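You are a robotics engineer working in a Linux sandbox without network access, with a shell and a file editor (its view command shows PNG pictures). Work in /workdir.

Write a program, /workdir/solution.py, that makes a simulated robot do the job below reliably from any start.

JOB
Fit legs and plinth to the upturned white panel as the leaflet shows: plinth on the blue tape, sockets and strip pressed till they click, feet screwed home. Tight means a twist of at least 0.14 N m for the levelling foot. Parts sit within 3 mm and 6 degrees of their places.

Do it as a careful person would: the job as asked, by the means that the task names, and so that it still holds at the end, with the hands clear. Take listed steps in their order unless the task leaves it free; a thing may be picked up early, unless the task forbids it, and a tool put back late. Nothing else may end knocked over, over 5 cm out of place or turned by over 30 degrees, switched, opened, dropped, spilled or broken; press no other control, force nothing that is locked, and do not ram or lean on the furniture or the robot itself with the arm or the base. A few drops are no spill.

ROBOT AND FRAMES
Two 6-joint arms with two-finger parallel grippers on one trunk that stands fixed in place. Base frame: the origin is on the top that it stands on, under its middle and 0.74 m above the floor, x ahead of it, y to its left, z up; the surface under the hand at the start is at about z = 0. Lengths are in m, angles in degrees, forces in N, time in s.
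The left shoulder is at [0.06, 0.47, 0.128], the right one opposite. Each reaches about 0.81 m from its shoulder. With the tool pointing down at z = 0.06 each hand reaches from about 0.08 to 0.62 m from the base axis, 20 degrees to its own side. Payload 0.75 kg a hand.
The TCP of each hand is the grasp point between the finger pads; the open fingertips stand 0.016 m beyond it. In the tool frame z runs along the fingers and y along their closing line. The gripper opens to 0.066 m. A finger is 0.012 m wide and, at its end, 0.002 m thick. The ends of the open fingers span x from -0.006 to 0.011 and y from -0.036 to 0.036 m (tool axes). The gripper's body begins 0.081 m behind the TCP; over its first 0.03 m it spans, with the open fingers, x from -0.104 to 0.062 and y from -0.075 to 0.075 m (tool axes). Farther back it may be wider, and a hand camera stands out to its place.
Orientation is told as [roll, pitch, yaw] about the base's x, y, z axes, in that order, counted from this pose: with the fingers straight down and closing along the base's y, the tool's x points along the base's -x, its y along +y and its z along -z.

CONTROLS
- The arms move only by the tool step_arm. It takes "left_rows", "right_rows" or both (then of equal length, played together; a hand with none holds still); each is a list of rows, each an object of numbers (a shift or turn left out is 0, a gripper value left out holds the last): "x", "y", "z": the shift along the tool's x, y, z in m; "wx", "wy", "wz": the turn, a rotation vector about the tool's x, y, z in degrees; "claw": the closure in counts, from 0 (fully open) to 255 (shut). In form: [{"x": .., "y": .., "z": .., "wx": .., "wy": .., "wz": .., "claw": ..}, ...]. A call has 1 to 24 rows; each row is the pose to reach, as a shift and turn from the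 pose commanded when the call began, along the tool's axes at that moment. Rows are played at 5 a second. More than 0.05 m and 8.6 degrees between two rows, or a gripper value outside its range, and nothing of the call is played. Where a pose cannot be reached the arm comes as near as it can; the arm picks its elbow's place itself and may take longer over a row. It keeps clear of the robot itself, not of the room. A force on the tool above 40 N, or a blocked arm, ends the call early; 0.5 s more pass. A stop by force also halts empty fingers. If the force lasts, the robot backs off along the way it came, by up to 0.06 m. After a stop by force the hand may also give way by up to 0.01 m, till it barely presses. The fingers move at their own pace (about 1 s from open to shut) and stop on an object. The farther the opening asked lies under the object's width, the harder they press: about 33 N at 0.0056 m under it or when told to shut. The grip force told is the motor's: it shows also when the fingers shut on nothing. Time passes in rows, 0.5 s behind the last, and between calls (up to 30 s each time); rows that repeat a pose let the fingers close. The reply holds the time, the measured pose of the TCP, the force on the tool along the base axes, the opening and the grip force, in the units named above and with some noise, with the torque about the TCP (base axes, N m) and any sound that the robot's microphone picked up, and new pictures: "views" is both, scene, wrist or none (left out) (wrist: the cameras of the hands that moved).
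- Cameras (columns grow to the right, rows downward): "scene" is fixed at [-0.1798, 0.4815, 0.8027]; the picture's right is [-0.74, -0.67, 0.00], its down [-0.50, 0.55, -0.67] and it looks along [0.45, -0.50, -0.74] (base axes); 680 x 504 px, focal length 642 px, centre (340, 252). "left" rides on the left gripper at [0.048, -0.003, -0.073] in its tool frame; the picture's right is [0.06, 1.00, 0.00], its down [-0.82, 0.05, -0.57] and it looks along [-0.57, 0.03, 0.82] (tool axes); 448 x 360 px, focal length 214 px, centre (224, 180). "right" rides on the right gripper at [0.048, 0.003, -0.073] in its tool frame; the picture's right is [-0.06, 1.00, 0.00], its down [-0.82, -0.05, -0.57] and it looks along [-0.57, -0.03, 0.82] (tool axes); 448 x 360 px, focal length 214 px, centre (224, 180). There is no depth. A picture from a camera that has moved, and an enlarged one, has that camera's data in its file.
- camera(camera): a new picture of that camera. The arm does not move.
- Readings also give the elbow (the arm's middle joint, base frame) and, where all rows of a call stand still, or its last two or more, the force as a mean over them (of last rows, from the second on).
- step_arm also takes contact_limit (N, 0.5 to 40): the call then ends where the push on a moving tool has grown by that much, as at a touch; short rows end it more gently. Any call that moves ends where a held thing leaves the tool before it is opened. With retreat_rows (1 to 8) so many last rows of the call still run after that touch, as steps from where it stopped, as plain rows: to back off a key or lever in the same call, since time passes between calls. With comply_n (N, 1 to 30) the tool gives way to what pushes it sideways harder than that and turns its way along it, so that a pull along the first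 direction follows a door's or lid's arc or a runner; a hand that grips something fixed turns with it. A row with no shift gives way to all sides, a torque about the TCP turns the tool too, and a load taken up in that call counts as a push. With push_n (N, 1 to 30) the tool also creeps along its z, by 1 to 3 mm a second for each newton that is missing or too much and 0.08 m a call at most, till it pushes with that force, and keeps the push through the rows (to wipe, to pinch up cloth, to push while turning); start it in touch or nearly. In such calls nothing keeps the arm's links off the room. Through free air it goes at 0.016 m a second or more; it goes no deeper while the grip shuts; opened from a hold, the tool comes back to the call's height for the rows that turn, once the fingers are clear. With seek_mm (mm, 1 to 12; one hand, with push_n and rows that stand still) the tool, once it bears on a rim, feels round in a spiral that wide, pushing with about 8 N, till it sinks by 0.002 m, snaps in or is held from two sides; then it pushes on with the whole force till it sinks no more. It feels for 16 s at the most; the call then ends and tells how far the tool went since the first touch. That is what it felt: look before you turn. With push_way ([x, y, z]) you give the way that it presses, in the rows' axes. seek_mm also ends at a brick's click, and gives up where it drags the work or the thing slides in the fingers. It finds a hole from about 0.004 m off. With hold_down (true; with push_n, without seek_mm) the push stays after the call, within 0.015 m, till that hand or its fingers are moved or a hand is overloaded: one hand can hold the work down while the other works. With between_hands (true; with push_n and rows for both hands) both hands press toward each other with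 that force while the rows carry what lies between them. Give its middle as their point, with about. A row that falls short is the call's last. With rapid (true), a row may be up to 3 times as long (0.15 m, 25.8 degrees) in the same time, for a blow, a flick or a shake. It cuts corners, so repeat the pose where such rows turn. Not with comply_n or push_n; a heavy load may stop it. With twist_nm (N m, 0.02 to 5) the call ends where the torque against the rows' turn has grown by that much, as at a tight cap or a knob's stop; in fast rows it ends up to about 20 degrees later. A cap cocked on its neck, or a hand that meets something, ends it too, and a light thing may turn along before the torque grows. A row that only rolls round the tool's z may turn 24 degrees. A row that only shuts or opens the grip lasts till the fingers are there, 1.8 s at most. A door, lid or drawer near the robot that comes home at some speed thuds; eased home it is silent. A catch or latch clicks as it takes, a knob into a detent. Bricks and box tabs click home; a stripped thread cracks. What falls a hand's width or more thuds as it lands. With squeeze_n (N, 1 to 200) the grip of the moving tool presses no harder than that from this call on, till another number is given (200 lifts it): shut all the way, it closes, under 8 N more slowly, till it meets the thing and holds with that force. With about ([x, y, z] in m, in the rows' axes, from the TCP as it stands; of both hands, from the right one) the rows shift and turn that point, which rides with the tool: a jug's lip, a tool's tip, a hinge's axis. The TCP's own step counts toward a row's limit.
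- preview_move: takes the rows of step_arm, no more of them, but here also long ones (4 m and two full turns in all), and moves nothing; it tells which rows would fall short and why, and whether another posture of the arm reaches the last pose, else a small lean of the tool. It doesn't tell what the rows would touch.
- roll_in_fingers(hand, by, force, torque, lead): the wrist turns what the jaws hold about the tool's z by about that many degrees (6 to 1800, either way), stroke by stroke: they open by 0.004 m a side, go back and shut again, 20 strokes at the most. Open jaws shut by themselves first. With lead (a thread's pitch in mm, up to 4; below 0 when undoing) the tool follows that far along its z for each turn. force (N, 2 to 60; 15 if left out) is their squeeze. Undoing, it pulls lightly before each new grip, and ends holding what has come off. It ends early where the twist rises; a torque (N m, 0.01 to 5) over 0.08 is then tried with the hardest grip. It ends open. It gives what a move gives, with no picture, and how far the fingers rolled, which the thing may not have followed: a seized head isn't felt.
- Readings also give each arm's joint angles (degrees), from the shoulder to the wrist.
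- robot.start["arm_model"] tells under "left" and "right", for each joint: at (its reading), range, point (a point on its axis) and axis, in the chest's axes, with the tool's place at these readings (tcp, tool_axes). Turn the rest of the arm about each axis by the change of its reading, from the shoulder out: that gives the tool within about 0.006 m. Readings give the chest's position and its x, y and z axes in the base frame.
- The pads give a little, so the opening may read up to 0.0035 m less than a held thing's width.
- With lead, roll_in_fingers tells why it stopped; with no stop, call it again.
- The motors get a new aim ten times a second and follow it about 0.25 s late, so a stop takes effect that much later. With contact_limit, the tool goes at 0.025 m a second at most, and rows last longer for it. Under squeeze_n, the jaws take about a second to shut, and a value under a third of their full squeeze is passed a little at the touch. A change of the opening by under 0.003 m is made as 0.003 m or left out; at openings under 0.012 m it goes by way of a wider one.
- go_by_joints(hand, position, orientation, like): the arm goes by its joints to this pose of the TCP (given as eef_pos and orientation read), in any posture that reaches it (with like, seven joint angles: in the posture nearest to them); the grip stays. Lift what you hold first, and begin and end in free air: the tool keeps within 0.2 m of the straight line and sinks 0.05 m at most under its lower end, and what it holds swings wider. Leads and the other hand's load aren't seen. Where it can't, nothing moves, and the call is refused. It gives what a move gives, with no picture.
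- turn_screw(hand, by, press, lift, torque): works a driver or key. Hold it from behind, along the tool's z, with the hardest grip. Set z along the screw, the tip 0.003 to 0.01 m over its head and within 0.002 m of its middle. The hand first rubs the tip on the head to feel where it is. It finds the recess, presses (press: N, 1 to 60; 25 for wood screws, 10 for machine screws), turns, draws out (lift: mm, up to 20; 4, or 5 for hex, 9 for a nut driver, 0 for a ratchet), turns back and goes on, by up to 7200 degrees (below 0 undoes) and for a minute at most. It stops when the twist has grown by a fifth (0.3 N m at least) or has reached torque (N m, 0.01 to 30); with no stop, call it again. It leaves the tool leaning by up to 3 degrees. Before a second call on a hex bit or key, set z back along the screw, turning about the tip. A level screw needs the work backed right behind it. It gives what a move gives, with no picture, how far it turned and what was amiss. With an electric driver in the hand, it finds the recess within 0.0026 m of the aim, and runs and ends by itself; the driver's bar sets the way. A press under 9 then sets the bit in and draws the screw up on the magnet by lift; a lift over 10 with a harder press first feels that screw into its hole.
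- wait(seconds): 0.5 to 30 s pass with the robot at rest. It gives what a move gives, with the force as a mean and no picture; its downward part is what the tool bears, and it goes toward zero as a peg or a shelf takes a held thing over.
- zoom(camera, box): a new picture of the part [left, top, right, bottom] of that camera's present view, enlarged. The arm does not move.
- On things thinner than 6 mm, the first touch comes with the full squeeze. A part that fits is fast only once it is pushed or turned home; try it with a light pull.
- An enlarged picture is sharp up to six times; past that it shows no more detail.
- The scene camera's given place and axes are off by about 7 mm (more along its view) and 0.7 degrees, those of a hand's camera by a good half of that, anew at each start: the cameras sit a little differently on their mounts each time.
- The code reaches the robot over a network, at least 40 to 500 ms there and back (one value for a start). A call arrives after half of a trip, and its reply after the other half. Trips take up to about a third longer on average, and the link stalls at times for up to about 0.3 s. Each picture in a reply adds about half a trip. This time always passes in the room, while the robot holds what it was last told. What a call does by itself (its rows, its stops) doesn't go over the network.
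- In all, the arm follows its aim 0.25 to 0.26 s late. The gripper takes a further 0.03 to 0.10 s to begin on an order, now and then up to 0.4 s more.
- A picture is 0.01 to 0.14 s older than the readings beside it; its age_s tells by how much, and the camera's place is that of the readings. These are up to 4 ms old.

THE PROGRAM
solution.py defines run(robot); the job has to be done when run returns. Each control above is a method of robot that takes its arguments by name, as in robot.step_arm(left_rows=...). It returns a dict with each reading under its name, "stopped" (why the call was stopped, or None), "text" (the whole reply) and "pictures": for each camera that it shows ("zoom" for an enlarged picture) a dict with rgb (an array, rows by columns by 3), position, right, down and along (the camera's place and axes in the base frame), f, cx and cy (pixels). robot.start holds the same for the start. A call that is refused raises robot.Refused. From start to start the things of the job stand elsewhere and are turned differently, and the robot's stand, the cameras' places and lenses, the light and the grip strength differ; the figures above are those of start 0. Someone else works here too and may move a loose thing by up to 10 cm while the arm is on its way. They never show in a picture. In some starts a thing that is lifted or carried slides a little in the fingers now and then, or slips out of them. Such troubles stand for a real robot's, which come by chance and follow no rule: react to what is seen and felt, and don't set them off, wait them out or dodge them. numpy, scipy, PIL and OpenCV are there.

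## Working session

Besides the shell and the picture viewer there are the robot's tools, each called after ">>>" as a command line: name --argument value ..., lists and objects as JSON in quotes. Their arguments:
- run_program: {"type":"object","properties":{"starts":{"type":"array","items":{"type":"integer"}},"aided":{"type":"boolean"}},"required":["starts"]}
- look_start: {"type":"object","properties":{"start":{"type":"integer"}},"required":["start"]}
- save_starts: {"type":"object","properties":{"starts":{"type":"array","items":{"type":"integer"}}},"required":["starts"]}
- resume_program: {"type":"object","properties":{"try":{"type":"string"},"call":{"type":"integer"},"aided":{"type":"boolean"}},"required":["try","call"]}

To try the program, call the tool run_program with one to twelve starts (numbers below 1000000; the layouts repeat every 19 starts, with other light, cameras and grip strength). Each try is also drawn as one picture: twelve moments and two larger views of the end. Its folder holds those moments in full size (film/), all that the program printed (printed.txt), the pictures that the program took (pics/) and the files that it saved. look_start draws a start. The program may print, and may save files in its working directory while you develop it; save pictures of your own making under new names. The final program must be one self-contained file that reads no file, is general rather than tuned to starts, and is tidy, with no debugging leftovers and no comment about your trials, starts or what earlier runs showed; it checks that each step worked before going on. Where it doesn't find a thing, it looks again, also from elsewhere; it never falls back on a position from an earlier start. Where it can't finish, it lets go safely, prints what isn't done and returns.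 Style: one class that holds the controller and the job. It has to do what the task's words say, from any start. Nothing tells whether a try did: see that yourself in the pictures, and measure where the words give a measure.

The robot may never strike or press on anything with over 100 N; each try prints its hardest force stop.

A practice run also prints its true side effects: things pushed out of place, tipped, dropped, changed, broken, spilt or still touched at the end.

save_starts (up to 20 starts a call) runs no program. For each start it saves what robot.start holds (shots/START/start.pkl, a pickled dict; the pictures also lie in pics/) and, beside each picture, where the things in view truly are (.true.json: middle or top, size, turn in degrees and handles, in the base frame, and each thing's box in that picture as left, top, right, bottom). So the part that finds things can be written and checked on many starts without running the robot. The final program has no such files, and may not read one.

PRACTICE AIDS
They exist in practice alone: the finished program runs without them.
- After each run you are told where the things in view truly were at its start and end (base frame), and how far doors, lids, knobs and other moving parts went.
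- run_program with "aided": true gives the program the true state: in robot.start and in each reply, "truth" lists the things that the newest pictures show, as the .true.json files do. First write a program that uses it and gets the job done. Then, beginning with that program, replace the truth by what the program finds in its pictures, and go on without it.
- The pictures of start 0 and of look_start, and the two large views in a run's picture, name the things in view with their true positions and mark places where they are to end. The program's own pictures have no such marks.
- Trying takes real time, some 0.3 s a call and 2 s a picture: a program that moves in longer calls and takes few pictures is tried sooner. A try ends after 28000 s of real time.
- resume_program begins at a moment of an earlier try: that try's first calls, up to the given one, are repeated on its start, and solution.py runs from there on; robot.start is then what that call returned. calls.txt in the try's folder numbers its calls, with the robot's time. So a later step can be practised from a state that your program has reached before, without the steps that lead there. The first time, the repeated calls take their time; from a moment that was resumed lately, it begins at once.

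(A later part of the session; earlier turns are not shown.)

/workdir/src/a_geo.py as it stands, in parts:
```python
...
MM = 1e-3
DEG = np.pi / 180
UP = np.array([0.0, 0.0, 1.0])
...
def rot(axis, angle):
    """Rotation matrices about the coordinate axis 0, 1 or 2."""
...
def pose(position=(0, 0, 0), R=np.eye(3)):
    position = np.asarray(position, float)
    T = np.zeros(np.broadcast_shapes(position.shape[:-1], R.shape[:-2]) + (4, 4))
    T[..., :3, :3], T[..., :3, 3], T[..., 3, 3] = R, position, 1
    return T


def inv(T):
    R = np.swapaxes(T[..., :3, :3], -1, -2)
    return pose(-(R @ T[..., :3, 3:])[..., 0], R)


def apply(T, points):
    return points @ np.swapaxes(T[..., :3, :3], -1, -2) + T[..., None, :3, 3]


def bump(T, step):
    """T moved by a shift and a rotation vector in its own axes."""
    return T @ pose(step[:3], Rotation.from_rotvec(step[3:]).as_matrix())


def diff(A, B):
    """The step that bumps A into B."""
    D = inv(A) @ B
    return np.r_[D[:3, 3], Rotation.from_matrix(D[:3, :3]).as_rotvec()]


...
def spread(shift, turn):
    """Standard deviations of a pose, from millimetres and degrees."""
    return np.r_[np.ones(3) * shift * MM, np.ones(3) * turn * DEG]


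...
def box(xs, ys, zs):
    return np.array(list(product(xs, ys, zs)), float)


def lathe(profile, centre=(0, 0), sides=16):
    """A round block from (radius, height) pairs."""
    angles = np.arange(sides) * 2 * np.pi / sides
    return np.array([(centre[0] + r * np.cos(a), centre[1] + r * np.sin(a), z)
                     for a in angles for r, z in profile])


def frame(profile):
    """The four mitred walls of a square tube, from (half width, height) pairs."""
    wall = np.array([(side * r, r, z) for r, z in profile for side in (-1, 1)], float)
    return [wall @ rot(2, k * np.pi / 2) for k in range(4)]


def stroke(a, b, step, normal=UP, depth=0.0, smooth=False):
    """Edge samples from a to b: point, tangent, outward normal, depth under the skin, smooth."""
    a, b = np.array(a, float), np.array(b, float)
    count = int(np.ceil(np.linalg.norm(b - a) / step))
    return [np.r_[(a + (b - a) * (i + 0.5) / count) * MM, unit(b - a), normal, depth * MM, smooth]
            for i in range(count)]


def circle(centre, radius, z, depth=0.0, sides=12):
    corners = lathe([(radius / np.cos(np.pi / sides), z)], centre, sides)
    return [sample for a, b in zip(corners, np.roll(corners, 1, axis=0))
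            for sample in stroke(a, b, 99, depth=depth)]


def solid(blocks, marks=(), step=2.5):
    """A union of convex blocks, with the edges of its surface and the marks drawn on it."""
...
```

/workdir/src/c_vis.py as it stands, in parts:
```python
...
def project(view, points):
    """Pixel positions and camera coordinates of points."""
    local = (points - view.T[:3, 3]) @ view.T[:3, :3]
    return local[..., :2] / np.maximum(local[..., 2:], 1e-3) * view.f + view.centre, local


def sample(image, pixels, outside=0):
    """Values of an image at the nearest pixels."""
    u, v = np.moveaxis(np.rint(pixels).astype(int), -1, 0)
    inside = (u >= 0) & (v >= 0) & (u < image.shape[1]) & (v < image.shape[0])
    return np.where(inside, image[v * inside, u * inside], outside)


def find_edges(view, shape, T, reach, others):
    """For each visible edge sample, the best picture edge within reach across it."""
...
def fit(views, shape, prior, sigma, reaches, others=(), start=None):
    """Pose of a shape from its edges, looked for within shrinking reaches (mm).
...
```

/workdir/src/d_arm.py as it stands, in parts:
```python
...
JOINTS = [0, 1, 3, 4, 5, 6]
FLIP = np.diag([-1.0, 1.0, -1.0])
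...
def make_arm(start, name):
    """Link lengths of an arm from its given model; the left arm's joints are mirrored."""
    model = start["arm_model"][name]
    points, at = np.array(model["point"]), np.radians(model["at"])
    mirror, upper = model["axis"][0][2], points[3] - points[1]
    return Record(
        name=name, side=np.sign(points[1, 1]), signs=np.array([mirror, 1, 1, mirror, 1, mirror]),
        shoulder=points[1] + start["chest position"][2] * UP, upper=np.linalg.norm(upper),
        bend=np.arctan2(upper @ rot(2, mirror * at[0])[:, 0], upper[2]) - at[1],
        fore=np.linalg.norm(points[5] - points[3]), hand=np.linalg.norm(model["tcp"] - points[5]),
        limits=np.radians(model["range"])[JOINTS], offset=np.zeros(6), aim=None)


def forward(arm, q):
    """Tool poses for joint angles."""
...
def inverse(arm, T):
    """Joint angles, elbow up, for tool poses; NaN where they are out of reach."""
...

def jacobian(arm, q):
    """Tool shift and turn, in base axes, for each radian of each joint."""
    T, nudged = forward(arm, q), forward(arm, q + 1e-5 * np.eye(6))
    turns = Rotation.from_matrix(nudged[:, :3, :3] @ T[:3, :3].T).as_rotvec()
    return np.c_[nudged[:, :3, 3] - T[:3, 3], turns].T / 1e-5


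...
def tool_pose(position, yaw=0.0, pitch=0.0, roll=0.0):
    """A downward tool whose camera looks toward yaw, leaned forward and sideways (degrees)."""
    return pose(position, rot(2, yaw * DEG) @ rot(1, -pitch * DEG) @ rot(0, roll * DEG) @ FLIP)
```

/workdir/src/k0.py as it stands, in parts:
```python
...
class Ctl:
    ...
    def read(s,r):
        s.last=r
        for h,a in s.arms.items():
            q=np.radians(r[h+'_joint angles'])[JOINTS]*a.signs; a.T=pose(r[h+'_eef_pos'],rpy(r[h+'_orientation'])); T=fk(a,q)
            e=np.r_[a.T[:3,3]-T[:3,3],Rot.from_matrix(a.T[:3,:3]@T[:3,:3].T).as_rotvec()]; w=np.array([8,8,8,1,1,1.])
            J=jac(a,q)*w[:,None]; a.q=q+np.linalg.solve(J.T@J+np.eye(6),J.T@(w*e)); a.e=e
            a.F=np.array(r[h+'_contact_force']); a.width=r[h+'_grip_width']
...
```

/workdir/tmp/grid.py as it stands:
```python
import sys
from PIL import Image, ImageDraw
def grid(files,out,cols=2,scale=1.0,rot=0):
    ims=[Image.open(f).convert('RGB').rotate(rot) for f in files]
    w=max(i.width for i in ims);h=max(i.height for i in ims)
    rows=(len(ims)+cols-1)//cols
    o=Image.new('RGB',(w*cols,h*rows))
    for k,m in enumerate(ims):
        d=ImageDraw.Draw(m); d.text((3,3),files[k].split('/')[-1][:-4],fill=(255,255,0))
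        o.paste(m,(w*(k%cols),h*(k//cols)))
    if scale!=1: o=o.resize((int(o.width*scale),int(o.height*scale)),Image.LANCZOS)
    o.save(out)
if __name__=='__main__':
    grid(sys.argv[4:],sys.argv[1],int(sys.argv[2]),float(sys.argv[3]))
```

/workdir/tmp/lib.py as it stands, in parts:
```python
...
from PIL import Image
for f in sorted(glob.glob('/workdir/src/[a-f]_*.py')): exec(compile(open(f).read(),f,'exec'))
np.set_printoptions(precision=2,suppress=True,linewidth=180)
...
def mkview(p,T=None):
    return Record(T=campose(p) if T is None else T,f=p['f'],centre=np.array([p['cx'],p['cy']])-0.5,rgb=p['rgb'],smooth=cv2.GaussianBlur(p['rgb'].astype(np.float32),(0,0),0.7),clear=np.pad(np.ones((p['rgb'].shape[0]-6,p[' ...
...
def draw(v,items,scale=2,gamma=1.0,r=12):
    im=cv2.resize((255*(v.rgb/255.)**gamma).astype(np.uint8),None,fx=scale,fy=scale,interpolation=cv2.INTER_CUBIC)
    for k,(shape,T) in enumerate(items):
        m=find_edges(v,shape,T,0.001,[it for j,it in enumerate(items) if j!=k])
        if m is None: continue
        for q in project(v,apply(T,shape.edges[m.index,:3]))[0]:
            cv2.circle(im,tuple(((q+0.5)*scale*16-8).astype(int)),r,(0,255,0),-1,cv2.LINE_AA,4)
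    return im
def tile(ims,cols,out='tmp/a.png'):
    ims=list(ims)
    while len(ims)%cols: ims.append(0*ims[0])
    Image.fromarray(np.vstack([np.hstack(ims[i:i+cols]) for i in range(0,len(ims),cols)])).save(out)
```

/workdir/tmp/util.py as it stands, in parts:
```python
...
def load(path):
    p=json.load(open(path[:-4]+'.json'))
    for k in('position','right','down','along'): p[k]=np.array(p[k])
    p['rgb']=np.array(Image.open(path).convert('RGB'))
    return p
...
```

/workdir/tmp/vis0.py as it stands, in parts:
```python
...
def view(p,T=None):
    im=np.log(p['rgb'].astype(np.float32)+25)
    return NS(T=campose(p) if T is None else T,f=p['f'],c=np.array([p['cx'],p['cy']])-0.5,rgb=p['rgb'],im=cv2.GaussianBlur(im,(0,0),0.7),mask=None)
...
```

```bash
cd /workdir && cat > src/b_parts.py <<'EOF'


# ---------------------------------------------------------------- the parts and the hand

PANEL_TOP = 18 * MM
CORNERS = [(x, y) for y in (-70, 70) for x in (-90, 90)]


def panel_shape():
    """Origin on the middle of the top; the tape runs along x at -y."""
    holes = [circle((x + dx, y), 5, 0) for x, y in CORNERS for dx in (-16, 16)]
    return solid([box((-132, 132), (-120, 120), (-18, 0))],
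                 holes + [stroke((-125, -101, 0), (125, -101, 0), 8)], step=7)


def socket_shape():
    pegs = [lathe([(3.3, -10), (4.6, -8.5), (4.6, 0)], (x, 0), 12) for x in (-16, 16)]
    walls = frame([(17.5, 7), (17.5, 28), (14.1, 28), (12.6, 26), (12.6, 7)])
    return solid([box((-27, 27), (-19, 19), (0, 7))] + walls + pegs)


def leg_shape():
    return solid([box((-12, 12), (-12, 12), (0, 75))],
                 [circle((0, 0), 7.75, 75), circle((0, 0), 6.3, 73.5, depth=1.5)])


def collar_shape():
    """The tongue points to -y."""
    head = np.vstack([box((-10.15, 10.15), (-31.4, -28.4), (0, 14)),
                      box((-6.6, 6.6), (-31.4, -28.4), (18,))])
    return solid(frame(list(product((12.65, 18), (0, 18))))
                 + [box((-4, 4), (-28.4, -18), (0, 15)), head])


def foot_shape():
    """Origin under the head, where the stem begins."""
    return solid([lathe([(20.6, 0), (20.6, 14)], sides=24),
                  lathe([(4.8, -16), (6, -14.5), (6, 0)], sides=12)], step=3)


def plinth_shape():
    """The runners are on the +y face."""
    blocks = [box((-132, 132), (-8, 8), (0, 42))]
    for end in (-1, 1):
        blocks.append(box((50 * end, 132 * end), (-8, 8), (42, 88)))
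        for side in (-1, 1):
            outer, inner, lip = (90 * end + side * r for r in (14, 11, 5))
            blocks += [box((outer, inner), (8, 15.7), (22, 58)), box((inner, lip), (13, 15.7), (25, 58))]
    return solid(blocks, step=4)


def finger_blocks(width):
    """The wedge and the heel of each finger, in tool axes, at an opening in metres."""
    wedge = np.vstack([box((-1.7, 8.3), (0, 1), (16,)), box((-25, 21), (6.7, 26.5), (-45,))])
    heel = box((-28, 31), (7, 30), (-58, -48))
    return [(block + (0, width / MM / 2, 0)) * (1, side, 1) * MM
            for block in (wedge, heel) for side in (-1, 1)]


def finger_outline(width):
    """The fingers' edges that the hand camera sees against the background."""
    y = width / MM / 2 - 0.1
    lines = [((-1.7, y, 16), (-16.9, y + 4.4, -24)), ((8.3, y + 0.9, 16), (14.6, y + 13.5, -14)),
             ((-1.7, y, 16), (8.3, y, 16))]
    edges = [stroke(*(np.array(line) * (1, side, 1)), 2, normal) for side in (-1, 1)
             for line, normal in zip(lines, ((0, -side, 0), (1, 0, 0), (0, -side, 0)))]
    return Record(edges=np.vstack(edges), planes=[])


PANEL = panel_shape()
EOF
cat >> src/c_vis.py <<'EOF'


def tone_map(view, tone):
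    """+1 where the picture has that tone, -1 where it has not, 0 where it cannot tell."""
    if not view.tones:
        r, g, b = np.moveaxis(view.smooth / view.arm.white, -1, 0)
        warm, level = (r - b) / (r + b + 0.1), (r + g + b) / 3
        green = (g > 1.04 * r) & (g > 1.1 * b) & (level > 0.15)
        black = (level < 0.4) & (np.abs(r - b) < 0.04 + 0.2 * level) & ~green
        grey = (np.abs(warm) < 0.15) & ~black & ~green
        view.tones = dict(
            black=black, grey=grey, green=green, red=(g < 0.5 * r) & (b > 0.55 * g) & ~black,
            white=grey & (level > 0.55) & (np.abs(warm) < 0.1), tape=warm < -0.45,
            wood=(warm > 0.15) & (g > 0.62 * r) & ~green & ~black, table=(warm < -0.15) & ~black)
    return (2 * view.tones[tone].astype(np.int8) - 1) * view.clear.astype(np.int8)
EOF
cat > tmp/t.py <<'EOF'
exec(open('tmp/lib.py').read())
ims=[]
for k,idx in((1,(2,13)),(2,(0,21)),(13,(1,12)),(14,(2,13)),(17,(10,11)),(4,(4,20))):
    st,sc,log=pickle.load(open(f'runs/013_start{k}/log.pkl','rb'))
    for i in idx:
        h=log[i][0]; px=np.vstack([c['pictures'][h]['rgb'][:140:3,::3].reshape(-1,3) for n,r,c in log if n==h]).astype(float)
        m=px.min(1); w=np.median(px[m>np.percentile(m,88)],0); print(k,h,w,[np.median(c['pictures'][h]['rgb'][290:330,100:120]) for n,r,c in log if n==h])
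        v=mkview(log[i][2]['pictures'][h]); v.tones={}; v.arm=Record(white=w); o=np.full(v.rgb.shape,(255,0,255),np.uint8)
        for t,c in dict(table=(0,0,160),tape=(0,200,255),wood=(170,120,40),grey=(130,130,130),white=(255,255,255),green=(0,200,0),red=(255,0,0),black=(0,0,0)).items(): o[tone_map(v,t)>0]=c
        ims+=[cv2.resize(x[:230],None,fx=.8,fy=.8,interpolation=cv2.INTER_AREA) for x in(v.rgb,o)]
print(log[0][2].keys())
tile(ims,4)
EOF
python3 tmp/t.py
```

```text
1 left [228. 224. 218.] [np.float64(196.0), np.float64(206.0), np.float64(48.0), np.float64(26.0), np.float64(206.0), np.float64(163.0), np.float64(198.0), np.float64(72.0), np.float64(119.0), np.float64(127.0), np.float64(75.0)]
1 right [255. 248. 237.] [np.float64(39.0), np.float64(44.0), np.float64(38.0), np.float64(38.0), np.float64(48.5), np.float64(50.5), np.float64(47.0), np.float64(33.0), np.float64(30.0), np.float64(33.0), np.float64(47.0)]
2 left [240. 221. 202.] [np.float64(168.0), np.float64(177.0), np.float64(52.0), np.float64(25.0), np.float64(167.0), np.float64(141.0), np.float64(177.5), np.float64(63.0), np.float64(114.0), np.float64(149.0), np.float64(78.0)]
2 right [255. 255. 249.] [np.float64(115.5), np.float64(98.0), np.float64(121.0), np.float64(40.0), np.float64(86.0), np.float64(111.5), np.float64(43.0), np.float64(46.0), np.float64(30.0), np.float64(33.0), np.float64(70.0)]
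13 left [217. 210. 202.] [np.float64(186.0), np.float64(188.0), np.float64(36.0), np.float64(26.0), np.float64(183.0), np.float64(170.0), np.float64(176.0), np.float64(69.0), np.float64(110.0), np.float64(157.0), np.float64(83.0)]
13 right [nan nan nan] [np.float64(50.0), np.float64(47.0), np.float64(44.0), np.float64(44.5), np.float64(47.0), np.float64(39.0), np.float64(57.0), np.float64(62.0), np.float64(39.0), np.float64(32.0), np.float64(43.0)]
14 left [nan nan nan] [np.float64(254.0), np.float64(255.0), np.float64(57.0), np.float64(36.0), np.float64(239.0), np.float64(224.0), np.float64(222.0), np.float64(84.0), np.float64(141.0), np.float64(194.0), np.float64(105.0)]
14 right [246. 241. 232.] [np.float64(33.0), np.float64(36.0), np.float64(32.0), np.float64(34.0), np.float64(32.0), np.float64(30.0), np.float64(42.0), np.float64(32.0), np.float64(25.0), np.float64(27.0), np.float64(30.0)]
17 left [255. 255. 255.] [np.float64(255.0), np.float64(255.0), np.float64(133.0), np.float64(40.0), np.float64(255.0), np.float64(221.0), np.float64(255.0), np.float64(100.5), np.float64(166.0), np.float64(200.0), np.float64(123.0)]
17 right [234. 235. 239.] [np.float64(38.0), np.float64(37.0), np.float64(35.0), np.float64(36.0), np.float64(36.0), np.float64(24.0), np.float64(35.0), np.float64(31.0), np.float64(26.0), np.float64(26.0), np.float64(32.5)]
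4 left [219. 211. 205.] [np.float64(163.0), np.float64(178.0), np.float64(28.0), np.float64(25.0), np.float64(168.0), np.float64(135.0), np.float64(151.0), np.float64(54.0), np.float64(97.0), np.float64(147.0), np.float64(90.0)]
4 right [252. 240. 233.] [np.float64(133.0), np.float64(108.0), np.float64(158.0), np.float64(55.0), np.float64(118.0), np.float64(169.0), np.float64(64.0), np.float64(134.5), np.float64(38.0), np.float64(51.0), np.float64(137.0)]
dict_keys(['stopped', 'text', 'taken', 'truth', 'pictures'])
numpy/_core/fromnumeric.py:3860: RuntimeWarning: Mean of empty slice.
  return _methods._mean(a, axis=axis, dtype=dtype,
numpy/_core/_methods.py:136: RuntimeWarning: invalid value encountered in divide
  ret = um.true_divide(
```

View /workdir/tmp/a.png

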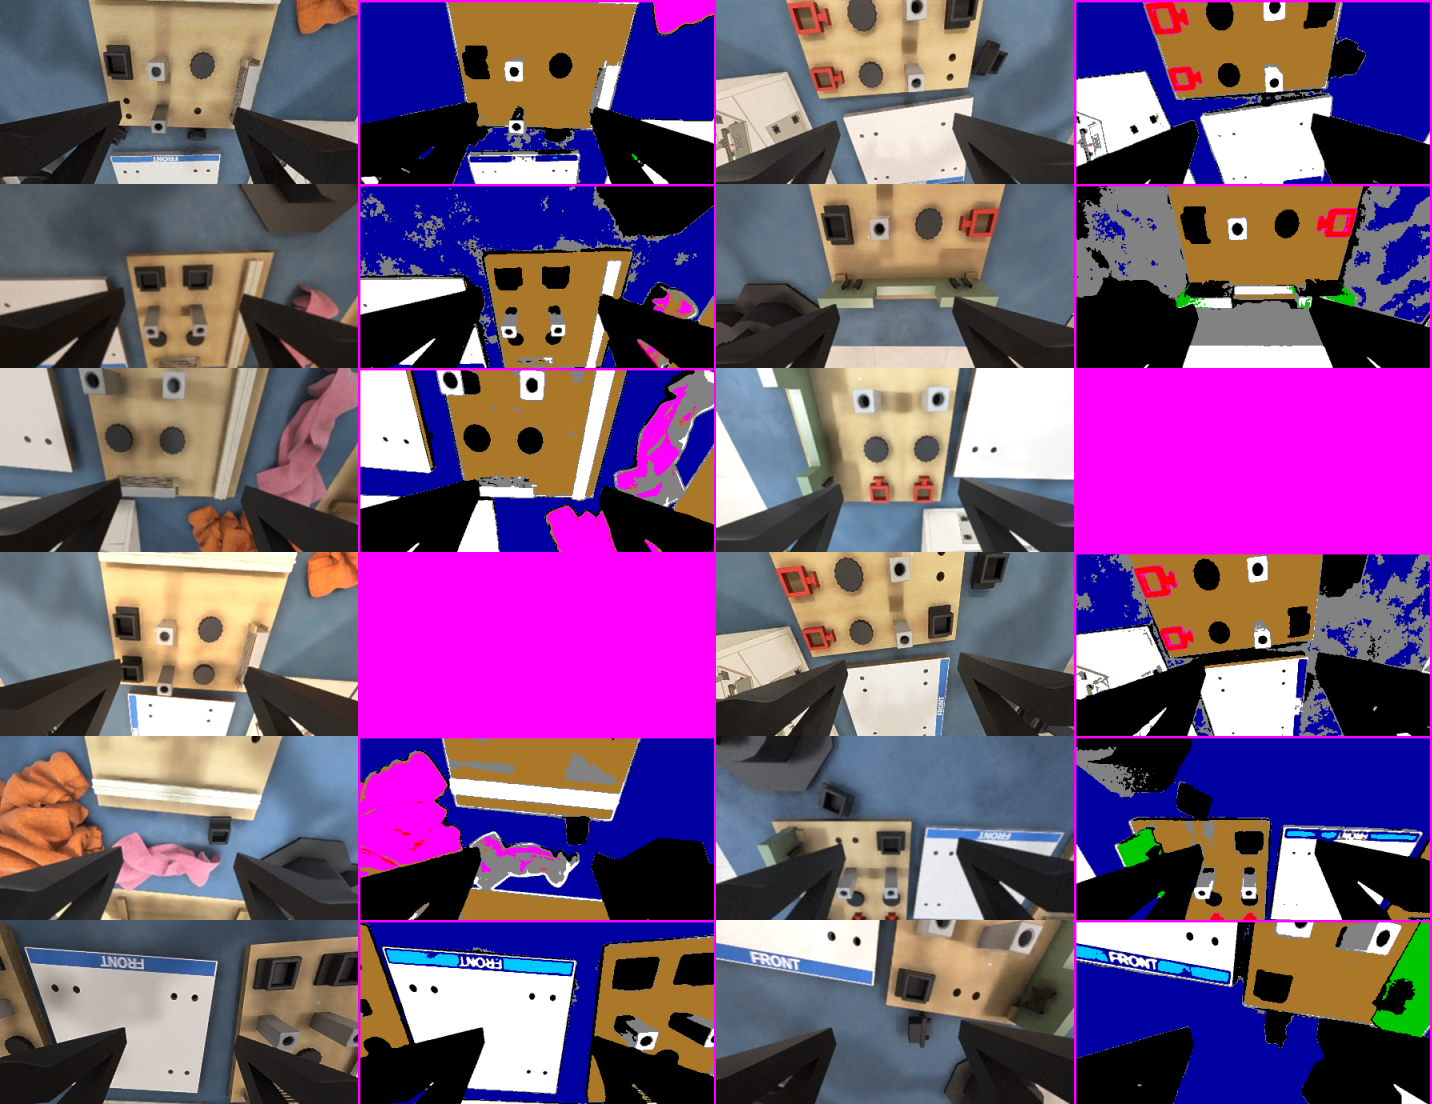

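```bash
cd /workdir && python3 - <<'EOF'
s=open('src/c_vis.py').read()
s=s[:s.index('def tone_map')]+'''def colours(rgb):
    """Warmth, greenness and brightness of pixels."""
    r, g, b = np.moveaxis(np.log(rgb + 12.0), -1, 0)
    return np.stack([r - b, g - (r + b) / 2, rgb.mean(-1)], -1)


def colour_scale(views):
    """A camera's colours of the blue table and of the wood, which stand in for a grey card."""
    pixels = colours(np.vstack([view.smooth[view.clear > 0][::7] for view in views]))
    pixels = pixels[(pixels[:, 2] > 50) & (np.abs(pixels[:, 1]) < 0.2)]
    cold, warm = np.percentile(pixels[:, 0], (12, 90))
    return (np.median(pixels[pixels[:, 0] < 0.75 * cold + 0.25 * warm], axis=0),
            np.median(pixels[pixels[:, 0] > 0.25 * cold + 0.75 * warm], axis=0))


def tone_map(view, tone):
    """+1 where the picture has that tone, -1 where it has not, 0 where it cannot tell."""
    if not view.tones:
        table, wood = view.arm.colours
        warm, green, level = np.moveaxis(colours(view.smooth) - (table + wood) * [0.5, 0.5, 0], -1, 0)
        gain = (wood[0] - table[0]) / 2
        warm, green, level = warm / gain, green / gain + 0.1, level / wood[2]
        leafy = (green > 0.2) & (level > 0.25) & (warm > -0.4) & (warm < 0.2 + 2 * green)
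        plain = (np.abs(warm) < 0.55) & ~leafy
        view.tones = dict(
            black=plain & (level < 0.58) | (level < 0.25), grey=plain & (level > 0.6), green=leafy,
            white=plain & (level > 0.85), red=(warm > 1.1) & (green < -0.5),
            wood=(warm > 0.55) & (green > -0.15) & ~leafy, table=warm < -0.55)
    return (2 * view.tones[tone].astype(np.int8) - 1) * view.clear.astype(np.int8)


def finger_mask(view):
    """1 where the picture shows the room, 0 on the fingers and at its border."""
    height, width = view.smooth.shape[:2]
    clear = np.pad(np.ones((height - 6, width - 6), np.uint8), 3)
    in_tool = Record(T=view.arm.mount, f=view.f, centre=view.centre)
    for block in finger_blocks(view.width):
        outline = cv2.convexHull(np.rint(project(in_tool, block)[0]).astype(np.int32))
        cv2.fillConvexPoly(clear, outline, 0)
        cv2.polylines(clear, [outline], True, 0, int(view.f / 40) + 2)
    clear[int(view.centre[1] + 0.5 * view.f):] = 0
    return clear


def agreement(view, tone, points, signs, poses):
    """For each pose, how many points have (+1) or lack (-1) the tone as their signs ask."""
    return sample(tone_map(view, tone), project(view, apply(poses, points))[0]) @ signs


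def planar_steps(reach, step, turns):
    """Shifts on a square grid, each with each turn about the vertical (degrees)."""
    shifts = np.arange(-reach, reach + step / 2, step)
    x, y, turn = np.array(list(product(shifts, shifts, turns))).T
    return pose(np.c_[x, y, 0 * x], rot(2, turn * DEG))
'''
open('src/c_vis.py','w').write(s)
EOF
cat > src/f_1cal.py <<'EOF'

    # ------------------------------------------------------------ pictures and calibration

    def make_view(self, arm, picture):
        axes = Rotation.from_matrix(np.c_[picture["right"], picture["down"], picture["along"]])
        camera = pose(picture["position"], axes.as_matrix())
        view = Record(arm=arm, q=inverse(arm, camera @ inv(arm.given_mount)), width=arm.width,
                      given_f=picture["f"], centre=np.array([picture["cx"], picture["cy"]]) - 0.5,
                      smooth=cv2.GaussianBlur(picture["rgb"].astype(np.float32), (0, 0), 0.7), tones=None)
        self.pose_view(view)
        view.clear = finger_mask(view)
        return view

    @staticmethod
    def pose_view(view):
        view.tool = forward(view.arm, view.q + view.arm.offset)
        view.T, view.f = view.tool @ view.arm.mount, view.given_f * view.arm.lens

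    def find_fingers(self, arm, views):
        """Places the camera on the hand by the fingers, which are dark in all its pictures."""
        still = Record(**vars(views[0]))
        still.T, still.clear = arm.given_mount, np.ones_like(still.clear)
        still.smooth = np.percentile([view.smooth for view in views], 70, axis=0).astype(np.float32)
        outline, light = finger_outline(still.width), np.log(still.smooth.max(2) + 20)
        points, normals = outline.edges[:, :3], outline.edges[:, 6:9]
        shifts = pose(np.array(list(product(np.arange(-15, 15.1, 1.25), repeat=3))) * MM)
        outside, inside = (sample(light, project(still, apply(shifts, points + d * normals))[0])
                           for d in (1.2 * MM, -1.2 * MM))
        shift = shifts[np.clip(outside - inside, -0.6, 0.6).sum(1).argmax()]
        found = fit([still], outline, shift, spread(3, 0.3), (1.5, 1, 0.7))
        arm.mount = arm.seen_mount = inv(found.T) @ arm.given_mount
        for view in views:
            self.pose_view(view)
            view.clear = finger_mask(view)
        arm.colours = colour_scale(views)

    def find_panel(self, views):
        """The panel's rough pose, and its edges in each picture that shows it well."""
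        rims = [np.array([(x * (132 + d), y * (110 + d) + 9, 0) for t in np.linspace(-0.95, 0.95, 10)
                          for x, y in ((t, 1), (t, -1), (1, t), (-1, t))]) * MM for d in (-40, -6, 6)]
        points, signs = np.vstack(rims), np.repeat([0.5, 1, -1], len(rims[0]))
        poses = pose((0.32, 0, PANEL_TOP)) @ planar_steps(0.15, 0.015, range(0, 180, 8))
        rough = poses[sum(agreement(view, "white", points, signs, poses) for view in views).argmax()]
        poses = rough @ planar_steps(0.045, 0.005, range(-10, 11, 2))
        turn = pose((0, 18 * MM, 0), rot(2, np.pi))
        sightings = ([], [])
        for view in views:
            scores = agreement(view, "white", points, signs, poses)
            if scores.max() > 30:
                for found, T in zip(sightings, (poses[scores.argmax()], poses[scores.argmax()] @ turn)):
                    found.append((view, fit([view], PANEL, T, spread(10, 3), (8, 6, 4, 3, 2))))
        best = int(np.argmax([sum(f.support * f.seen for _, f in found) for found in sightings]))
        return (rough, rough @ turn)[best], [find_edges(view, PANEL, found.T, 2 * MM, ())
                                            for view, found in sightings[best] if found.support > 0.5]

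    def adjust(self, matches, blur):
        """Joint offsets, camera mounts and the panel's pose that best explain the matched edges."""
        panel, arms = self.panel, list(self.arms.values())
        scale = np.r_[np.full(6, 2 * DEG), spread(0.7, 0.4), 0.01]

        def misses(x):
            self.panel = bump(panel, np.r_[x[:2] * MM, 0, 0, 0, x[2] * DEG])
            for arm, own in zip(arms, x[3:].reshape(2, -1) * scale):
                arm.offset, arm.lens = own[:6], 1 + own[12]
                arm.mount = bump(arm.seen_mount, own[6:12])
            result = [x[3:]]
            for m in matches:
                self.pose_view(m.view)
                pixels = project(m.view, apply(self.panel, PANEL.edges[m.index, :3]))[0]
                miss = ((m.found - pixels) * m.across).sum(1) / blur
                result.append(0.3 * np.sign(miss) * np.sqrt(m.weight * np.log1p(miss ** 2)))
            return np.concatenate(result)

        now = [np.r_[arm.offset, diff(arm.seen_mount, arm.mount), arm.lens - 1] / scale for arm in arms]
        misses(least_squares(misses, np.concatenate([np.zeros(3), *now]), max_nfev=12).x)

    def calibrate(self, views):
        """Works out from the pictures of the panel where the hands truly are."""
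        for arm in self.arms.values():
            self.find_fingers(arm, [view for view in views if view.arm is arm])
        self.panel, matches = self.find_panel(views)
        if any(sum(m.view.arm is arm for m in matches) < 3 for arm in self.arms.values()):
            return False
        for blur in (8, 2):
            self.adjust(matches, blur)
        for reach in (3, 1.5):
            for view in views:
                self.pose_view(view)
            matches = [find_edges(view, PANEL, self.panel, reach * MM, ()) for view in views]
            self.adjust([m for m in matches if m], reach / 2)
        for view in views:
            self.pose_view(view)
        return fit(views, PANEL, self.panel, spread(1, 0.2), (1.5,)).support > 0.45
EOF
cat > src/e_class.py <<'EOF'


class Failure(Exception):
    """A step that could not be done."""


class Assembler:
    """The controller of both arms, and the job."""

    def __init__(self, robot):
        self.robot = robot
        self.arms = {name: make_arm(robot.start, name) for name in ("left", "right")}
        self.read(robot.start)
        for name, arm in self.arms.items():
            picture = robot.start["pictures"][name]
            axes = Rotation.from_matrix(np.c_[picture["right"], picture["down"], picture["along"]])
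            camera = pose(picture["position"], axes.as_matrix())
            arm.given_mount = arm.mount = inv(forward(arm, arm.q)) @ camera
            arm.lens = 1.0
        self.panel = None

    def read(self, reply):
        """Takes each arm's joint angles from a reply, sharpened by its tool pose."""
        weights = np.array([8, 8, 8, 1, 1, 1.0])
        for name, arm in self.arms.items():
            q = np.radians(reply[name + "_joint angles"])[JOINTS] * arm.signs
            turn = Rotation.from_euler("xyz", reply[name + "_orientation"], degrees=True)
            T, J = forward(arm, q), jacobian(arm, q) * weights[:, None]
            miss = np.r_[reply[name + "_eef_pos"] - T[:3, 3],
                         Rotation.from_matrix(turn.as_matrix() @ FLIP @ T[:3, :3].T).as_rotvec()]
            arm.q = q + np.linalg.solve(J.T @ J + np.eye(6), J.T @ (weights * miss))
            arm.width, arm.force = reply[name + "_grip_width"], np.array(reply[name + "_contact_force"])
EOF
python3 - <<'EOF'
s=open('/workdir/tmp/lib.py').read()
s=s.replace("for f in sorted(glob.glob('/workdir/src/[a-f]_*.py')): exec(compile(open(f).read(),f,'exec'))","open('/workdir/tmp/all.py','w').write(''.join(open(f).read() for f in sorted(glob.glob('/workdir/src/[a-f]_*.py')))); exec(compile(open('/workdir/tmp/all.py').read(),'/workdir/tmp/all.py','exec'))")
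s=s.replace("(255*(v.rgb/255.)**gamma)","(255*(getattr(v,'rgb',v.smooth)/255.)**gamma)")
s+='''
def survey(k,run='013'):
    st,sc,log=pickle.load(open(f'runs/{run}_start{k}/log.pkl','rb')); A=Assembler(Record(start=st)); views=[]
    for h,r,c in log: A.read(r); views.append(A.make_view(A.arms[h],c['pictures'][h]))
    truth={}
    for t in [t for x in [st,sc]+[c for h,r,c in log] for t in (x.get('truth') or [])]:
        if 'centre' in t: truth[(t['name'],tuple(np.round(t['centre'],2)))]=t
    return A,views,list(truth.values())
'''
open('/workdir/tmp/lib.py','w').write(s)
EOF
cat > tmp/t.py <<'EOF'
exec(open('tmp/lib.py').read())
U=np.array([1e3,1e3,1e3,57.3,57.3,57.3])
for k in map(int,sys.argv[1:]):
    A,views,truth=survey(k); t=time.time(); ok=A.calibrate(views)
    p=[t for t in truth if 'panel' in t['name']][0]
    print(k,ok,round(time.time()-t,1),'s panel',A.panel[:3,3]*1000,round(np.degrees(np.arctan2(A.panel[1,0],A.panel[0,0])),1),p['centre'],p['yaw'])
    for a in A.arms.values(): print('   ',np.degrees(a.offset),'mount',diff(np.eye(4),a.seen_mount@inv(a.given_mount))*U,'adj',diff(np.eye(4),a.mount@inv(a.seen_mount))*U,'lens',round(a.lens,4))
    E=[]
    for v in views:
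        f=fit([v],PANEL,A.panel,spread(2,0.5),(2,1.5))
        if f.seen>60: E.append(np.r_[diff(A.panel,f.T)*U,f.support])
    print('    per view rms',np.sqrt((np.array(E)**2).mean(0)),'max',np.abs(E).max(0),len(E))
    pickle.dump((A.arms,A.panel,views,truth),open(f'tmp/cal{k}.pkl','wb'))
EOF
export OMP_NUM_THREADS=1 OPENBLAS_NUM_THREADS=1; (python3 tmp/t.py 1 2 4 11 > tmp/o1.txt 2>&1 & python3 tmp/t.py 13 14 17 18 > tmp/o2.txt 2>&1; wait); cat tmp/o1.txt tmp/o2.txt
```

```text
1 True 4.5 s panel [308.63 -49.16  18.  ] -177.0 [0.309, -0.052, 0.009] -177.0
    [-0.35  0.08  0.32  1.96  0.22  2.54] mount [-3.46  0.6  -2.09 -0.05 -0.13  0.15] adj [ 0.42 -0.01 -0.23  0.38 -0.02 -0.02] lens 0.9986
    [ 0.   -0.06  0.07  1.25 -0.9   1.75] mount [ 2.1  -1.07  2.26 -0.14 -0.01  0.4 ] adj [ 0.6   0.58 -0.31 -0.06  0.09 -0.05] lens 0.9985
    per view rms [0.24 0.22 0.29 0.11 0.11 0.06 0.92] max [0.41 0.68 0.77 0.23 0.27 0.14 0.98] 20
2 True 4.4 s panel [358.27  12.76  18.  ] 90.7 [0.358, 0.01, 0.009] 90.0
    [ 0.04 -0.19  0.5   0.94  0.17  2.71] mount [-3.15 -2.24  1.82 -0.19  0.03  0.34] adj [ 0.23 -0.2  -0.69  0.35  0.07  0.04] lens 0.9987
    [ 0.24  0.14 -0.41  0.68 -0.86 -2.78] mount [ 2.12 -1.01  2.68 -0.12  0.08  0.23] adj [ 0.16  0.73  0.09 -0.22  0.27 -0.2 ] lens 1.0004
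    per view rms [0.58 0.19 0.49 0.1  0.11 0.05 0.86] max [1.74 0.38 1.64 0.22 0.26 0.14 0.93] 20
4 True 4.4 s panel [351.09 -52.01  18.  ] -90.6 [0.352, -0.047, 0.009] -90.0
    [ 0.77 -0.03  0.23 -3.47 -1.    0.8 ] mount [ 2.76 -0.71 -3.63  0.14  0.02 -0.39] adj [-0.04 -0.62 -0.46 -0.09  0.14  0.2 ] lens 0.9992
    [-0.07  0.2   0.33 -1.37  0.82 -3.06] mount [-6.09 -0.12  6.09  0.13  0.07  0.02] adj [ 0.31 -0.33 -0.62  0.08  0.2  -0.06] lens 0.9986
    per view rms [0.48 0.17 0.56 0.18 0.12 0.05 0.91] max [1.46 0.42 1.66 0.37 0.22 0.11 0.98] 20
11 True 4.1 s panel [279.33 -19.04  18.  ] 174.9 [0.279, -0.02, 0.009] 175.0
    [-0.89  0.21  0.15  2.57 -0.7   0.4 ] mount [ 1.5   1.07 -1.8  -0.15  0.    0.15] adj [-0.34  0.13 -0.45 -0.01  0.07 -0.01] lens 1.0021
    [-0.38  0.1   0.09  1.27 -0.11  1.16] mount [-2.33 -1.85  4.72  0.17  0.06 -0.1 ] adj [-0.46  0.07 -0.53 -0.13  0.1   0.05] lens 1.0016
    per view rms [0.37 0.29 0.28 0.18 0.12 0.07 0.89] max [0.78 0.92 0.69 0.37 0.24 0.15 0.98] 20
13 True 4.5 s panel [320.02 -39.28  18.  ] -92.0 [0.323, -0.039, 0.009] -92.0
    [-0.66  0.02  0.08  1.53  0.24 -1.62] mount [-1.8  -1.28  7.03 -0.06 -0.08 -0.13] adj [ 0.29 -0.23 -0.14  0.17  0.1  -0.05] lens 1.0001
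    [ 0.33 -0.17  0.04 -1.03  0.75 -1.67] mount [-0.83 -2.63  2.81  0.15  0.01  0.06] adj [ 0.86 -0.08 -0.01  0.    0.29 -0.04] lens 1.0019
    per view rms [0.48 0.4  0.56 0.13 0.11 0.05 0.84] max [1.26 0.98 1.51 0.26 0.19 0.15 0.93] 20
14 True 4.3 s panel [332.07 -22.74  18.  ] -90.6 [0.338, -0.026, 0.009] -91.0
    [-0.18 -0.2   0.23  0.94  1.84  0.32] mount [-3.55 -2.91  7.61 -0.06  0.01 -0.04] adj [ 0.28  0.14 -0.12  0.17  0.21 -0.06] lens 1.0002
    [-1.   -0.24  0.41  3.44  1.02  1.68] mount [-1.67 -5.08 -4.51  0.12 -0.11  0.02] adj [ 0.21  0.53 -0.36 -0.05 -0.22 -0.05] lens 0.9984
    per view rms [0.41 0.19 0.47 0.13 0.11 0.06 0.89] max [1.27 0.48 1.15 0.27 0.2  0.14 0.98] 20
17 True 4.8 s panel [352.34 -89.87  18.  ] -92.7 [0.348, -0.088, 0.009] -92.0
    [-2.39  0.78 -0.77  5.02 -2.93 -2.2 ] mount [ 2.41 -0.07 -0.49 -0.18  0.06  0.01] adj [ 0.13  0.12 -0.11 -0.12  0.33 -0.06] lens 1.0043
    [-0.63 -0.32 -0.17  0.86 -0.27 -3.13] mount [-1.65 -2.06 -2.9   0.23 -0.11 -0.27] adj [-0.24 -0.45 -0.12 -0.01 -0.03 -0.  ] lens 1.0052
    per view rms [0.59 0.33 0.57 0.18 0.13 0.07 0.81] max [2.07 0.73 1.68 0.38 0.26 0.18 0.95] 20
18 True 4.1 s panel [346.7  -17.16  18.  ] -89.8 [0.348, -0.021, 0.009] -90.0
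    [-0.44  0.33  0.13  2.94  0.9  -0.19] mount [ 5.59  1.27 -9.26 -0.05 -0.03 -0.06] adj [ 0.34 -0.07 -0.28  0.06  0.1  -0.01] lens 0.9979
    [ 0.42  0.09  0.04  0.55 -1.49 -4.36] mount [-1.78  1.29 -2.48  0.01  0.11  0.1 ] adj [ 0.77  0.5  -0.29 -0.12  0.27 -0.21] lens 0.9978
    per view rms [0.54 0.18 0.59 0.22 0.13 0.05 0.92] max [1.43 0.47 1.2  0.38 0.22 0.12 0.98] 20
```

```bash
cd /workdir && cat > tmp/t.py <<'EOF'
exec(open('tmp/lib.py').read())
U=np.array([1e3,1e3,1e3,57.3,57.3,57.3])
data=[]
for k in (1,2,4,11,13,14,17,18):
    arms,panel,views,truth=pickle.load(open(f'tmp/cal{k}.pkl','rb')); p=[t for t in truth if 'panel' in t['name']][0]
    for a in arms.values():
        a.lens=1.0; D=[]; prev=inverse(a,tool_pose([0.26,0.47*a.side,0.27]))
        for v in views:
            if v.arm is not a: continue
            Assembler.pose_view(v); f=fit([v],PANEL,panel,spread(8,2),(3,2,1.5,1)); d=np.sign(v.q-prev); prev=v.q
            if f.seen>50 and f.support>0.6:
                L=np.linalg.cholesky(f.info+np.diag(1/spread(50,20)**2)).T; D.append((v.q,d,inv(v.T)@f.T,L))
        data.append((k,a,panel,D,p))
def grav(a,q):
    J=jacobian(a,q); T=forward(a,q); c=T[:3,:3]@[-0.015,0,-0.11]
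    return J.T@np.r_[-UP,np.cross(c,-UP)]
def solve(a,panel,D,terms):
    G=[grav(a,q) for q,*_ in D]; qm=np.mean([q for q,*_ in D],0)
    def res(x):
        o=[x[:6]/2,x[6:9]/0.7,x[9:12]/0.4,x[12:15]/30,x[15:]/1.0]; P=bump(panel,np.r_[x[12:14]*MM,0,0,0,x[14]*DEG]); M=bump(a.seen_mount,x[6:12]/U)
        for (q,d,C,L),g in zip(D,G):
            off=x[:6].copy(); B=np.zeros(6)
            for (t,j),c in zip(terms,x[15:]):
                if t=='dir': off[j]+=c*d[j]
                if t=='g': off[j]+=c*g[j]*5
                if t=='sg': off[j]+=c*np.tanh(g[j]/0.003)
                if t=='gain': off[j]+=c*(q[j]-qm[j])
                if t=='base': B[j]=c*(3 if j<3 else 0.5)
            T=pose(a.shoulder)@bump(np.eye(4),B/U)@pose(-a.shoulder)@forward(a,q+off*DEG)@M
            o.append(L@diff(C,inv(T)@P))
        return np.concatenate(o)
    s=least_squares(res,np.zeros(15+len(terms)),max_nfev=5); return 2*s.cost/len(D),s.x
base=[]
for terms in [[]]+[[(t,j)] for t in('dir','g','sg','gain') for j in range(6) if not(t in('g','sg') and j==0)]+[[('base',2)],[('base',3),('base',4)]]:
    R=[solve(a,panel,D,terms) for k,a,panel,D,p in data[::2]]
    print(terms,round(np.mean([r[0] for r in R]),1),np.array([r[1][15:] for r in R]).ravel()[:8] if terms else np.array([r[0] for r in R]))
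pickle.dump(data,open('tmp/kd.pkl','wb'))
EOF
export OMP_NUM_THREADS=1 OPENBLAS_NUM_THREADS=1; time python3 tmp/t.py
```

```text
[] 6.4 [ 3.74  7.5   5.43  4.7   4.66  5.3  10.47  9.67]
[('dir', 0)] 6.3 [ 0.   -0.   -0.01  0.   -0.01 -0.01 -0.02  0.01]
[('dir', 1)] 6.4 [-0.01  0.   -0.01  0.01 -0.   -0.    0.01 -0.02]
[('dir', 2)] 6.4 [ 0.01 -0.    0.01 -0.01 -0.01 -0.   -0.   -0.  ]
[('dir', 3)] 6.2 [ 0.   -0.   -0.01 -0.01 -0.01 -0.    0.05 -0.  ]
[('dir', 4)] 6.3 [ 0.02 -0.    0.    0.01 -0.   -0.01 -0.02  0.02]
[('dir', 5)] 6.4 [ 0.03  0.01  0.01  0.02 -0.01  0.03  0.02 -0.02]
[('g', 1)] 6.1 [ 0.09  0.13  0.09  0.13  0.02  0.09  0.2  -0.03]
[('g', 2)] 6.2 [-0.08  0.17 -0.08  0.16 -0.37 -0.14  0.35 -0.09]
[('g', 3)] 6.2 [-0.06 -0.3  -0.06 -0.27  0.34 -0.12 -0.48  0.23]
[('g', 4)] 6.2 [-0.07  0.34 -0.01  0.26 -0.36  0.04  0.41 -0.13]
[('g', 5)] 6.4 [-0.3   0.42 -0.35 -0.07  0.2   0.07  0.08  0.23]
[('sg', 1)] 6.4 [ 0.02  0.02  0.    0.03 -0.   -0.02  0.16  0.08]
[('sg', 2)] 6.4 [ 0.06  0.05  0.04  0.07  0.04  0.03 -0.14  0.02]
[('sg', 3)] 6.1 [ 0.01 -0.02  0.   -0.02  0.01 -0.01 -0.04  0.01]
[('sg', 4)] 6.3 [-0.01  0.02 -0.01  0.01 -0.03  0.   -0.02 -0.03]
[('sg', 5)] 6.4 [-0.06  0.09 -0.05 -0.01  0.03  0.01  0.02  0.05]
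[('gain', 0)] 6.1 [-0.08 -0.15 -0.08 -0.17 -0.1  -0.21 -0.23  0.05]
[('gain', 1)] 6.0 [ 0.16  0.18  0.17  0.2   0.11  0.22  0.23 -0.03]
[('gain', 2)] 6.0 [-0.08 -0.15 -0.05 -0.12 -0.11 -0.13 -0.04  0.  ]
[('gain', 3)] 6.2 [ 0.    0.14  0.04  0.03 -0.07  0.06  0.41 -0.09]
[('gain', 4)] 6.2 [ 0.01 -0.07 -0.02 -0.02  0.04 -0.   -0.13  0.  ]
[('gain', 5)] 6.4 [ 0.01 -0.   -0.01  0.01 -0.03  0.   -0.   -0.01]
[('base', 2)] 6.1 [0.73 1.31 0.79 0.22 0.44 0.29 0.61 0.46]
[('base', 3), ('base', 4)] 4.9 [ 0.54 -0.23  0.13 -0.11 -0.54 -1.    0.17 -0.46]
real	0m23.286s
user	0m23.127s
sys	0m0.144s
```

```bash
cd /workdir && python3 - <<'EOF'
s=open('src/d_arm.py').read()
s=s.replace("offset=np.zeros(6), aim=None)","offset=np.zeros(6), base=np.eye(4), aim=None)")
s=s.replace('''def jacobian(''','''def tool_at(arm, q):
    """Where the tool truly is at these joint readings."""
    return arm.base @ forward(arm, q + arm.offset)


def joints_for(arm, T):
    """The joint readings at which the tool is truly at T."""
    return inverse(arm, inv(arm.base) @ T) - arm.offset


def jacobian(''')
open('src/d_arm.py','w').write(s)
s=open('src/f_1cal.py').read()
s=s.replace('given_f=picture["f"]','f=picture["f"]')
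s=s.replace('''        view.tool = forward(view.arm, view.q + view.arm.offset)
        view.T, view.f = view.tool @ view.arm.mount, view.given_f * view.arm.lens
''','''        view.tool = tool_at(view.arm, view.q)
        view.T = view.tool @ view.arm.mount
''')
s=s.replace("spread(0.7, 0.4), 0.01]","spread(0.7, 0.4), spread(3, 0.4)]")
s=s.replace('''                arm.offset, arm.lens = own[:6], 1 + own[12]
                arm.mount = bump(arm.seen_mount, own[6:12])
''','''                arm.errors, arm.offset, arm.mount = own, own[:6], bump(arm.seen_mount, own[6:12])
                arm.base = bump(pose(arm.shoulder), own[12:]) @ pose(-arm.shoulder)
''')
s=s.replace('''        now = [np.r_[arm.offset, diff(arm.seen_mount, arm.mount), arm.lens - 1] / scale for arm in arms]
        misses(least_squares(misses, np.concatenate([np.zeros(3), *now]), max_nfev=12).x)
''','''        now = np.concatenate([np.zeros(3)] + [arm.errors / scale for arm in arms])
        misses(least_squares(misses, now, max_nfev=12).x)
''').replace("Joint offsets, camera mounts and the panel's pose","Joint offsets, camera mounts, arm bases and the panel's pose")
open('src/f_1cal.py','w').write(s)
s=open('src/e_class.py').read().replace("            arm.lens = 1.0\n","")
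open('src/e_class.py','w').write(s)
s=open('src/d_arm.py').read().replace("base=np.eye(4), aim=None)","base=np.eye(4),\n        errors=np.zeros(18), aim=None)")
open('src/d_arm.py','w').write(s)
EOF
cat > tmp/cal.py <<'EOF'
exec(open('tmp/lib.py').read())
U=np.array([1e3,1e3,1e3,57.3,57.3,57.3])
for k in map(int,sys.argv[1:]):
    A,views,truth=survey(k); t=time.time(); ok=A.calibrate(views)
    p=[t for t in truth if 'panel' in t['name']][0]
    print(k,ok,round(time.time()-t,1),'s panel',A.panel[:3,3]*1000-np.array(p['centre'])*1000,round(np.degrees(np.arctan2(A.panel[1,0],A.panel[0,0]))-p['yaw'],1))
    for a in A.arms.values(): print('   ',np.degrees(a.offset),'adj',(diff(np.eye(4),a.mount@inv(a.seen_mount))*U)[:3],'base',a.errors[12:]*U)
    pickle.dump((A.arms,A.panel,views,truth),open(f'tmp/cal{k}.pkl','wb'))
print([t for t in truth if 'strip' in t['name']])
EOF
export OMP_NUM_THREADS=1 OPENBLAS_NUM_THREADS=1; (python3 tmp/cal.py 1 2 4 11 > tmp/o1.txt 2>&1 & python3 tmp/cal.py 13 14 17 18 > tmp/o2.txt 2>&1; wait); cat tmp/o1.txt tmp/o2.txt;  python3 tmp/grid.py tmp/a.png 2 1.5 runs/009_start2/pics/035_zoom.png runs/009_start2/pics/041_zoom.png runs/010_start0/pics/033_zoom.png runs/010_start0/pics/027_zoom.png
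```

```text
1 True 5.0 s panel [-0.18  2.83  9.  ] -0.0
    [-0.35  0.06  0.4   1.94  0.13  2.53] adj [ 0.63 -0.04 -0.1 ] base [-0.05 -0.09  1.31  0.15 -0.16 -0.01]
    [-0.03  0.01  0.18  1.25 -1.02  1.71] adj [ 0.75  0.55 -0.13] base [ 0.05  0.09  1.55  0.04  0.06 -0.  ]
2 True 4.9 s panel [0.63 2.6  9.  ] 0.6
    [ 0.06  0.07  0.6   0.96 -0.02  2.75] adj [ 0.36 -0.2  -0.27] base [ 0.03 -0.39  3.07 -0.01 -0.09  0.  ]
    [ 0.16  0.18 -0.39  0.64 -0.86 -2.78] adj [0.21 0.78 0.02] base [-0.03  0.39  0.27  0.08  0.1   0.01]
4 True 4.5 s panel [-0.62 -5.11  9.  ] -0.6
    [ 0.71  0.15  0.32 -3.49 -1.12  0.78] adj [-0.06 -0.63 -0.05] base [ 0.09  0.03  1.39 -0.   -0.27  0.03]
    [-0.05  0.3   0.46 -1.3   0.64 -3.03] adj [ 0.15 -0.4  -0.09] base [-0.09 -0.03  1.85 -0.17 -0.32 -0.  ]
11 True 4.8 s panel [1.04 1.15 9.  ] -0.1
    [-0.77  0.13  0.33  2.61 -0.73  0.41] adj [-0.48  0.07 -0.21] base [-0.16 -1.33  0.84  0.15 -0.18 -0.03]
    [-0.41  0.08  0.21  1.25 -0.16  1.2 ] adj [-0.53  0.18 -0.16] base [ 0.16  1.33  1.58 -0.2  -0.16 -0.02]
[]
13 True 5.0 s panel [-2.85 -0.37  9.  ] -0.0
    [-0.6   0.08  0.18  1.57  0.19 -1.6 ] adj [ 0.34 -0.25 -0.05] base [-0.05 -0.73  0.78 -0.05 -0.02 -0.02]
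    [ 0.25 -0.01  0.15 -1.14  0.69 -1.69] adj [ 0.82 -0.    0.16] base [0.05 0.73 1.25 0.22 0.21 0.01]
14 True 4.5 s panel [-6.2   3.38  9.  ] 0.5
    [-0.19  0.01  0.11  0.93  1.79  0.3 ] adj [0.21 0.14 0.13] base [-0.14  1.2   0.89 -0.13  0.13 -0.01]
    [-0.85 -0.09  0.37  3.51  0.92  1.7 ] adj [ 0.16  0.51 -0.04] base [ 0.14 -1.2   0.79 -0.02 -0.2  -0.03]
17 True 4.7 s panel [ 4.74 -1.6   9.  ] -0.7
    [-2.19  0.76 -0.63  5.1  -2.94 -2.19] adj [-0.25  0.08  0.25] base [-0.39 -1.36  0.92  0.    0.04 -0.09]
    [-0.69 -0.24 -0.12  0.73 -0.25 -3.19] adj [-0.44 -0.46 -0.17] base [ 0.39  1.36  0.12  0.27  0.37 -0.03]
18 True 4.7 s panel [-0.76  4.12  9.  ] 0.2
    [-0.42  0.23  0.28  2.87  0.77 -0.19] adj [ 0.44 -0.04 -0.01] base [-0.   -0.1   0.87  0.27 -0.38 -0.02]
    [ 0.4   0.34  0.11  0.58 -1.63 -4.36] adj [0.81 0.45 0.05] base [ 0.    0.1   1.57  0.03 -0.3   0.02]
[]
```

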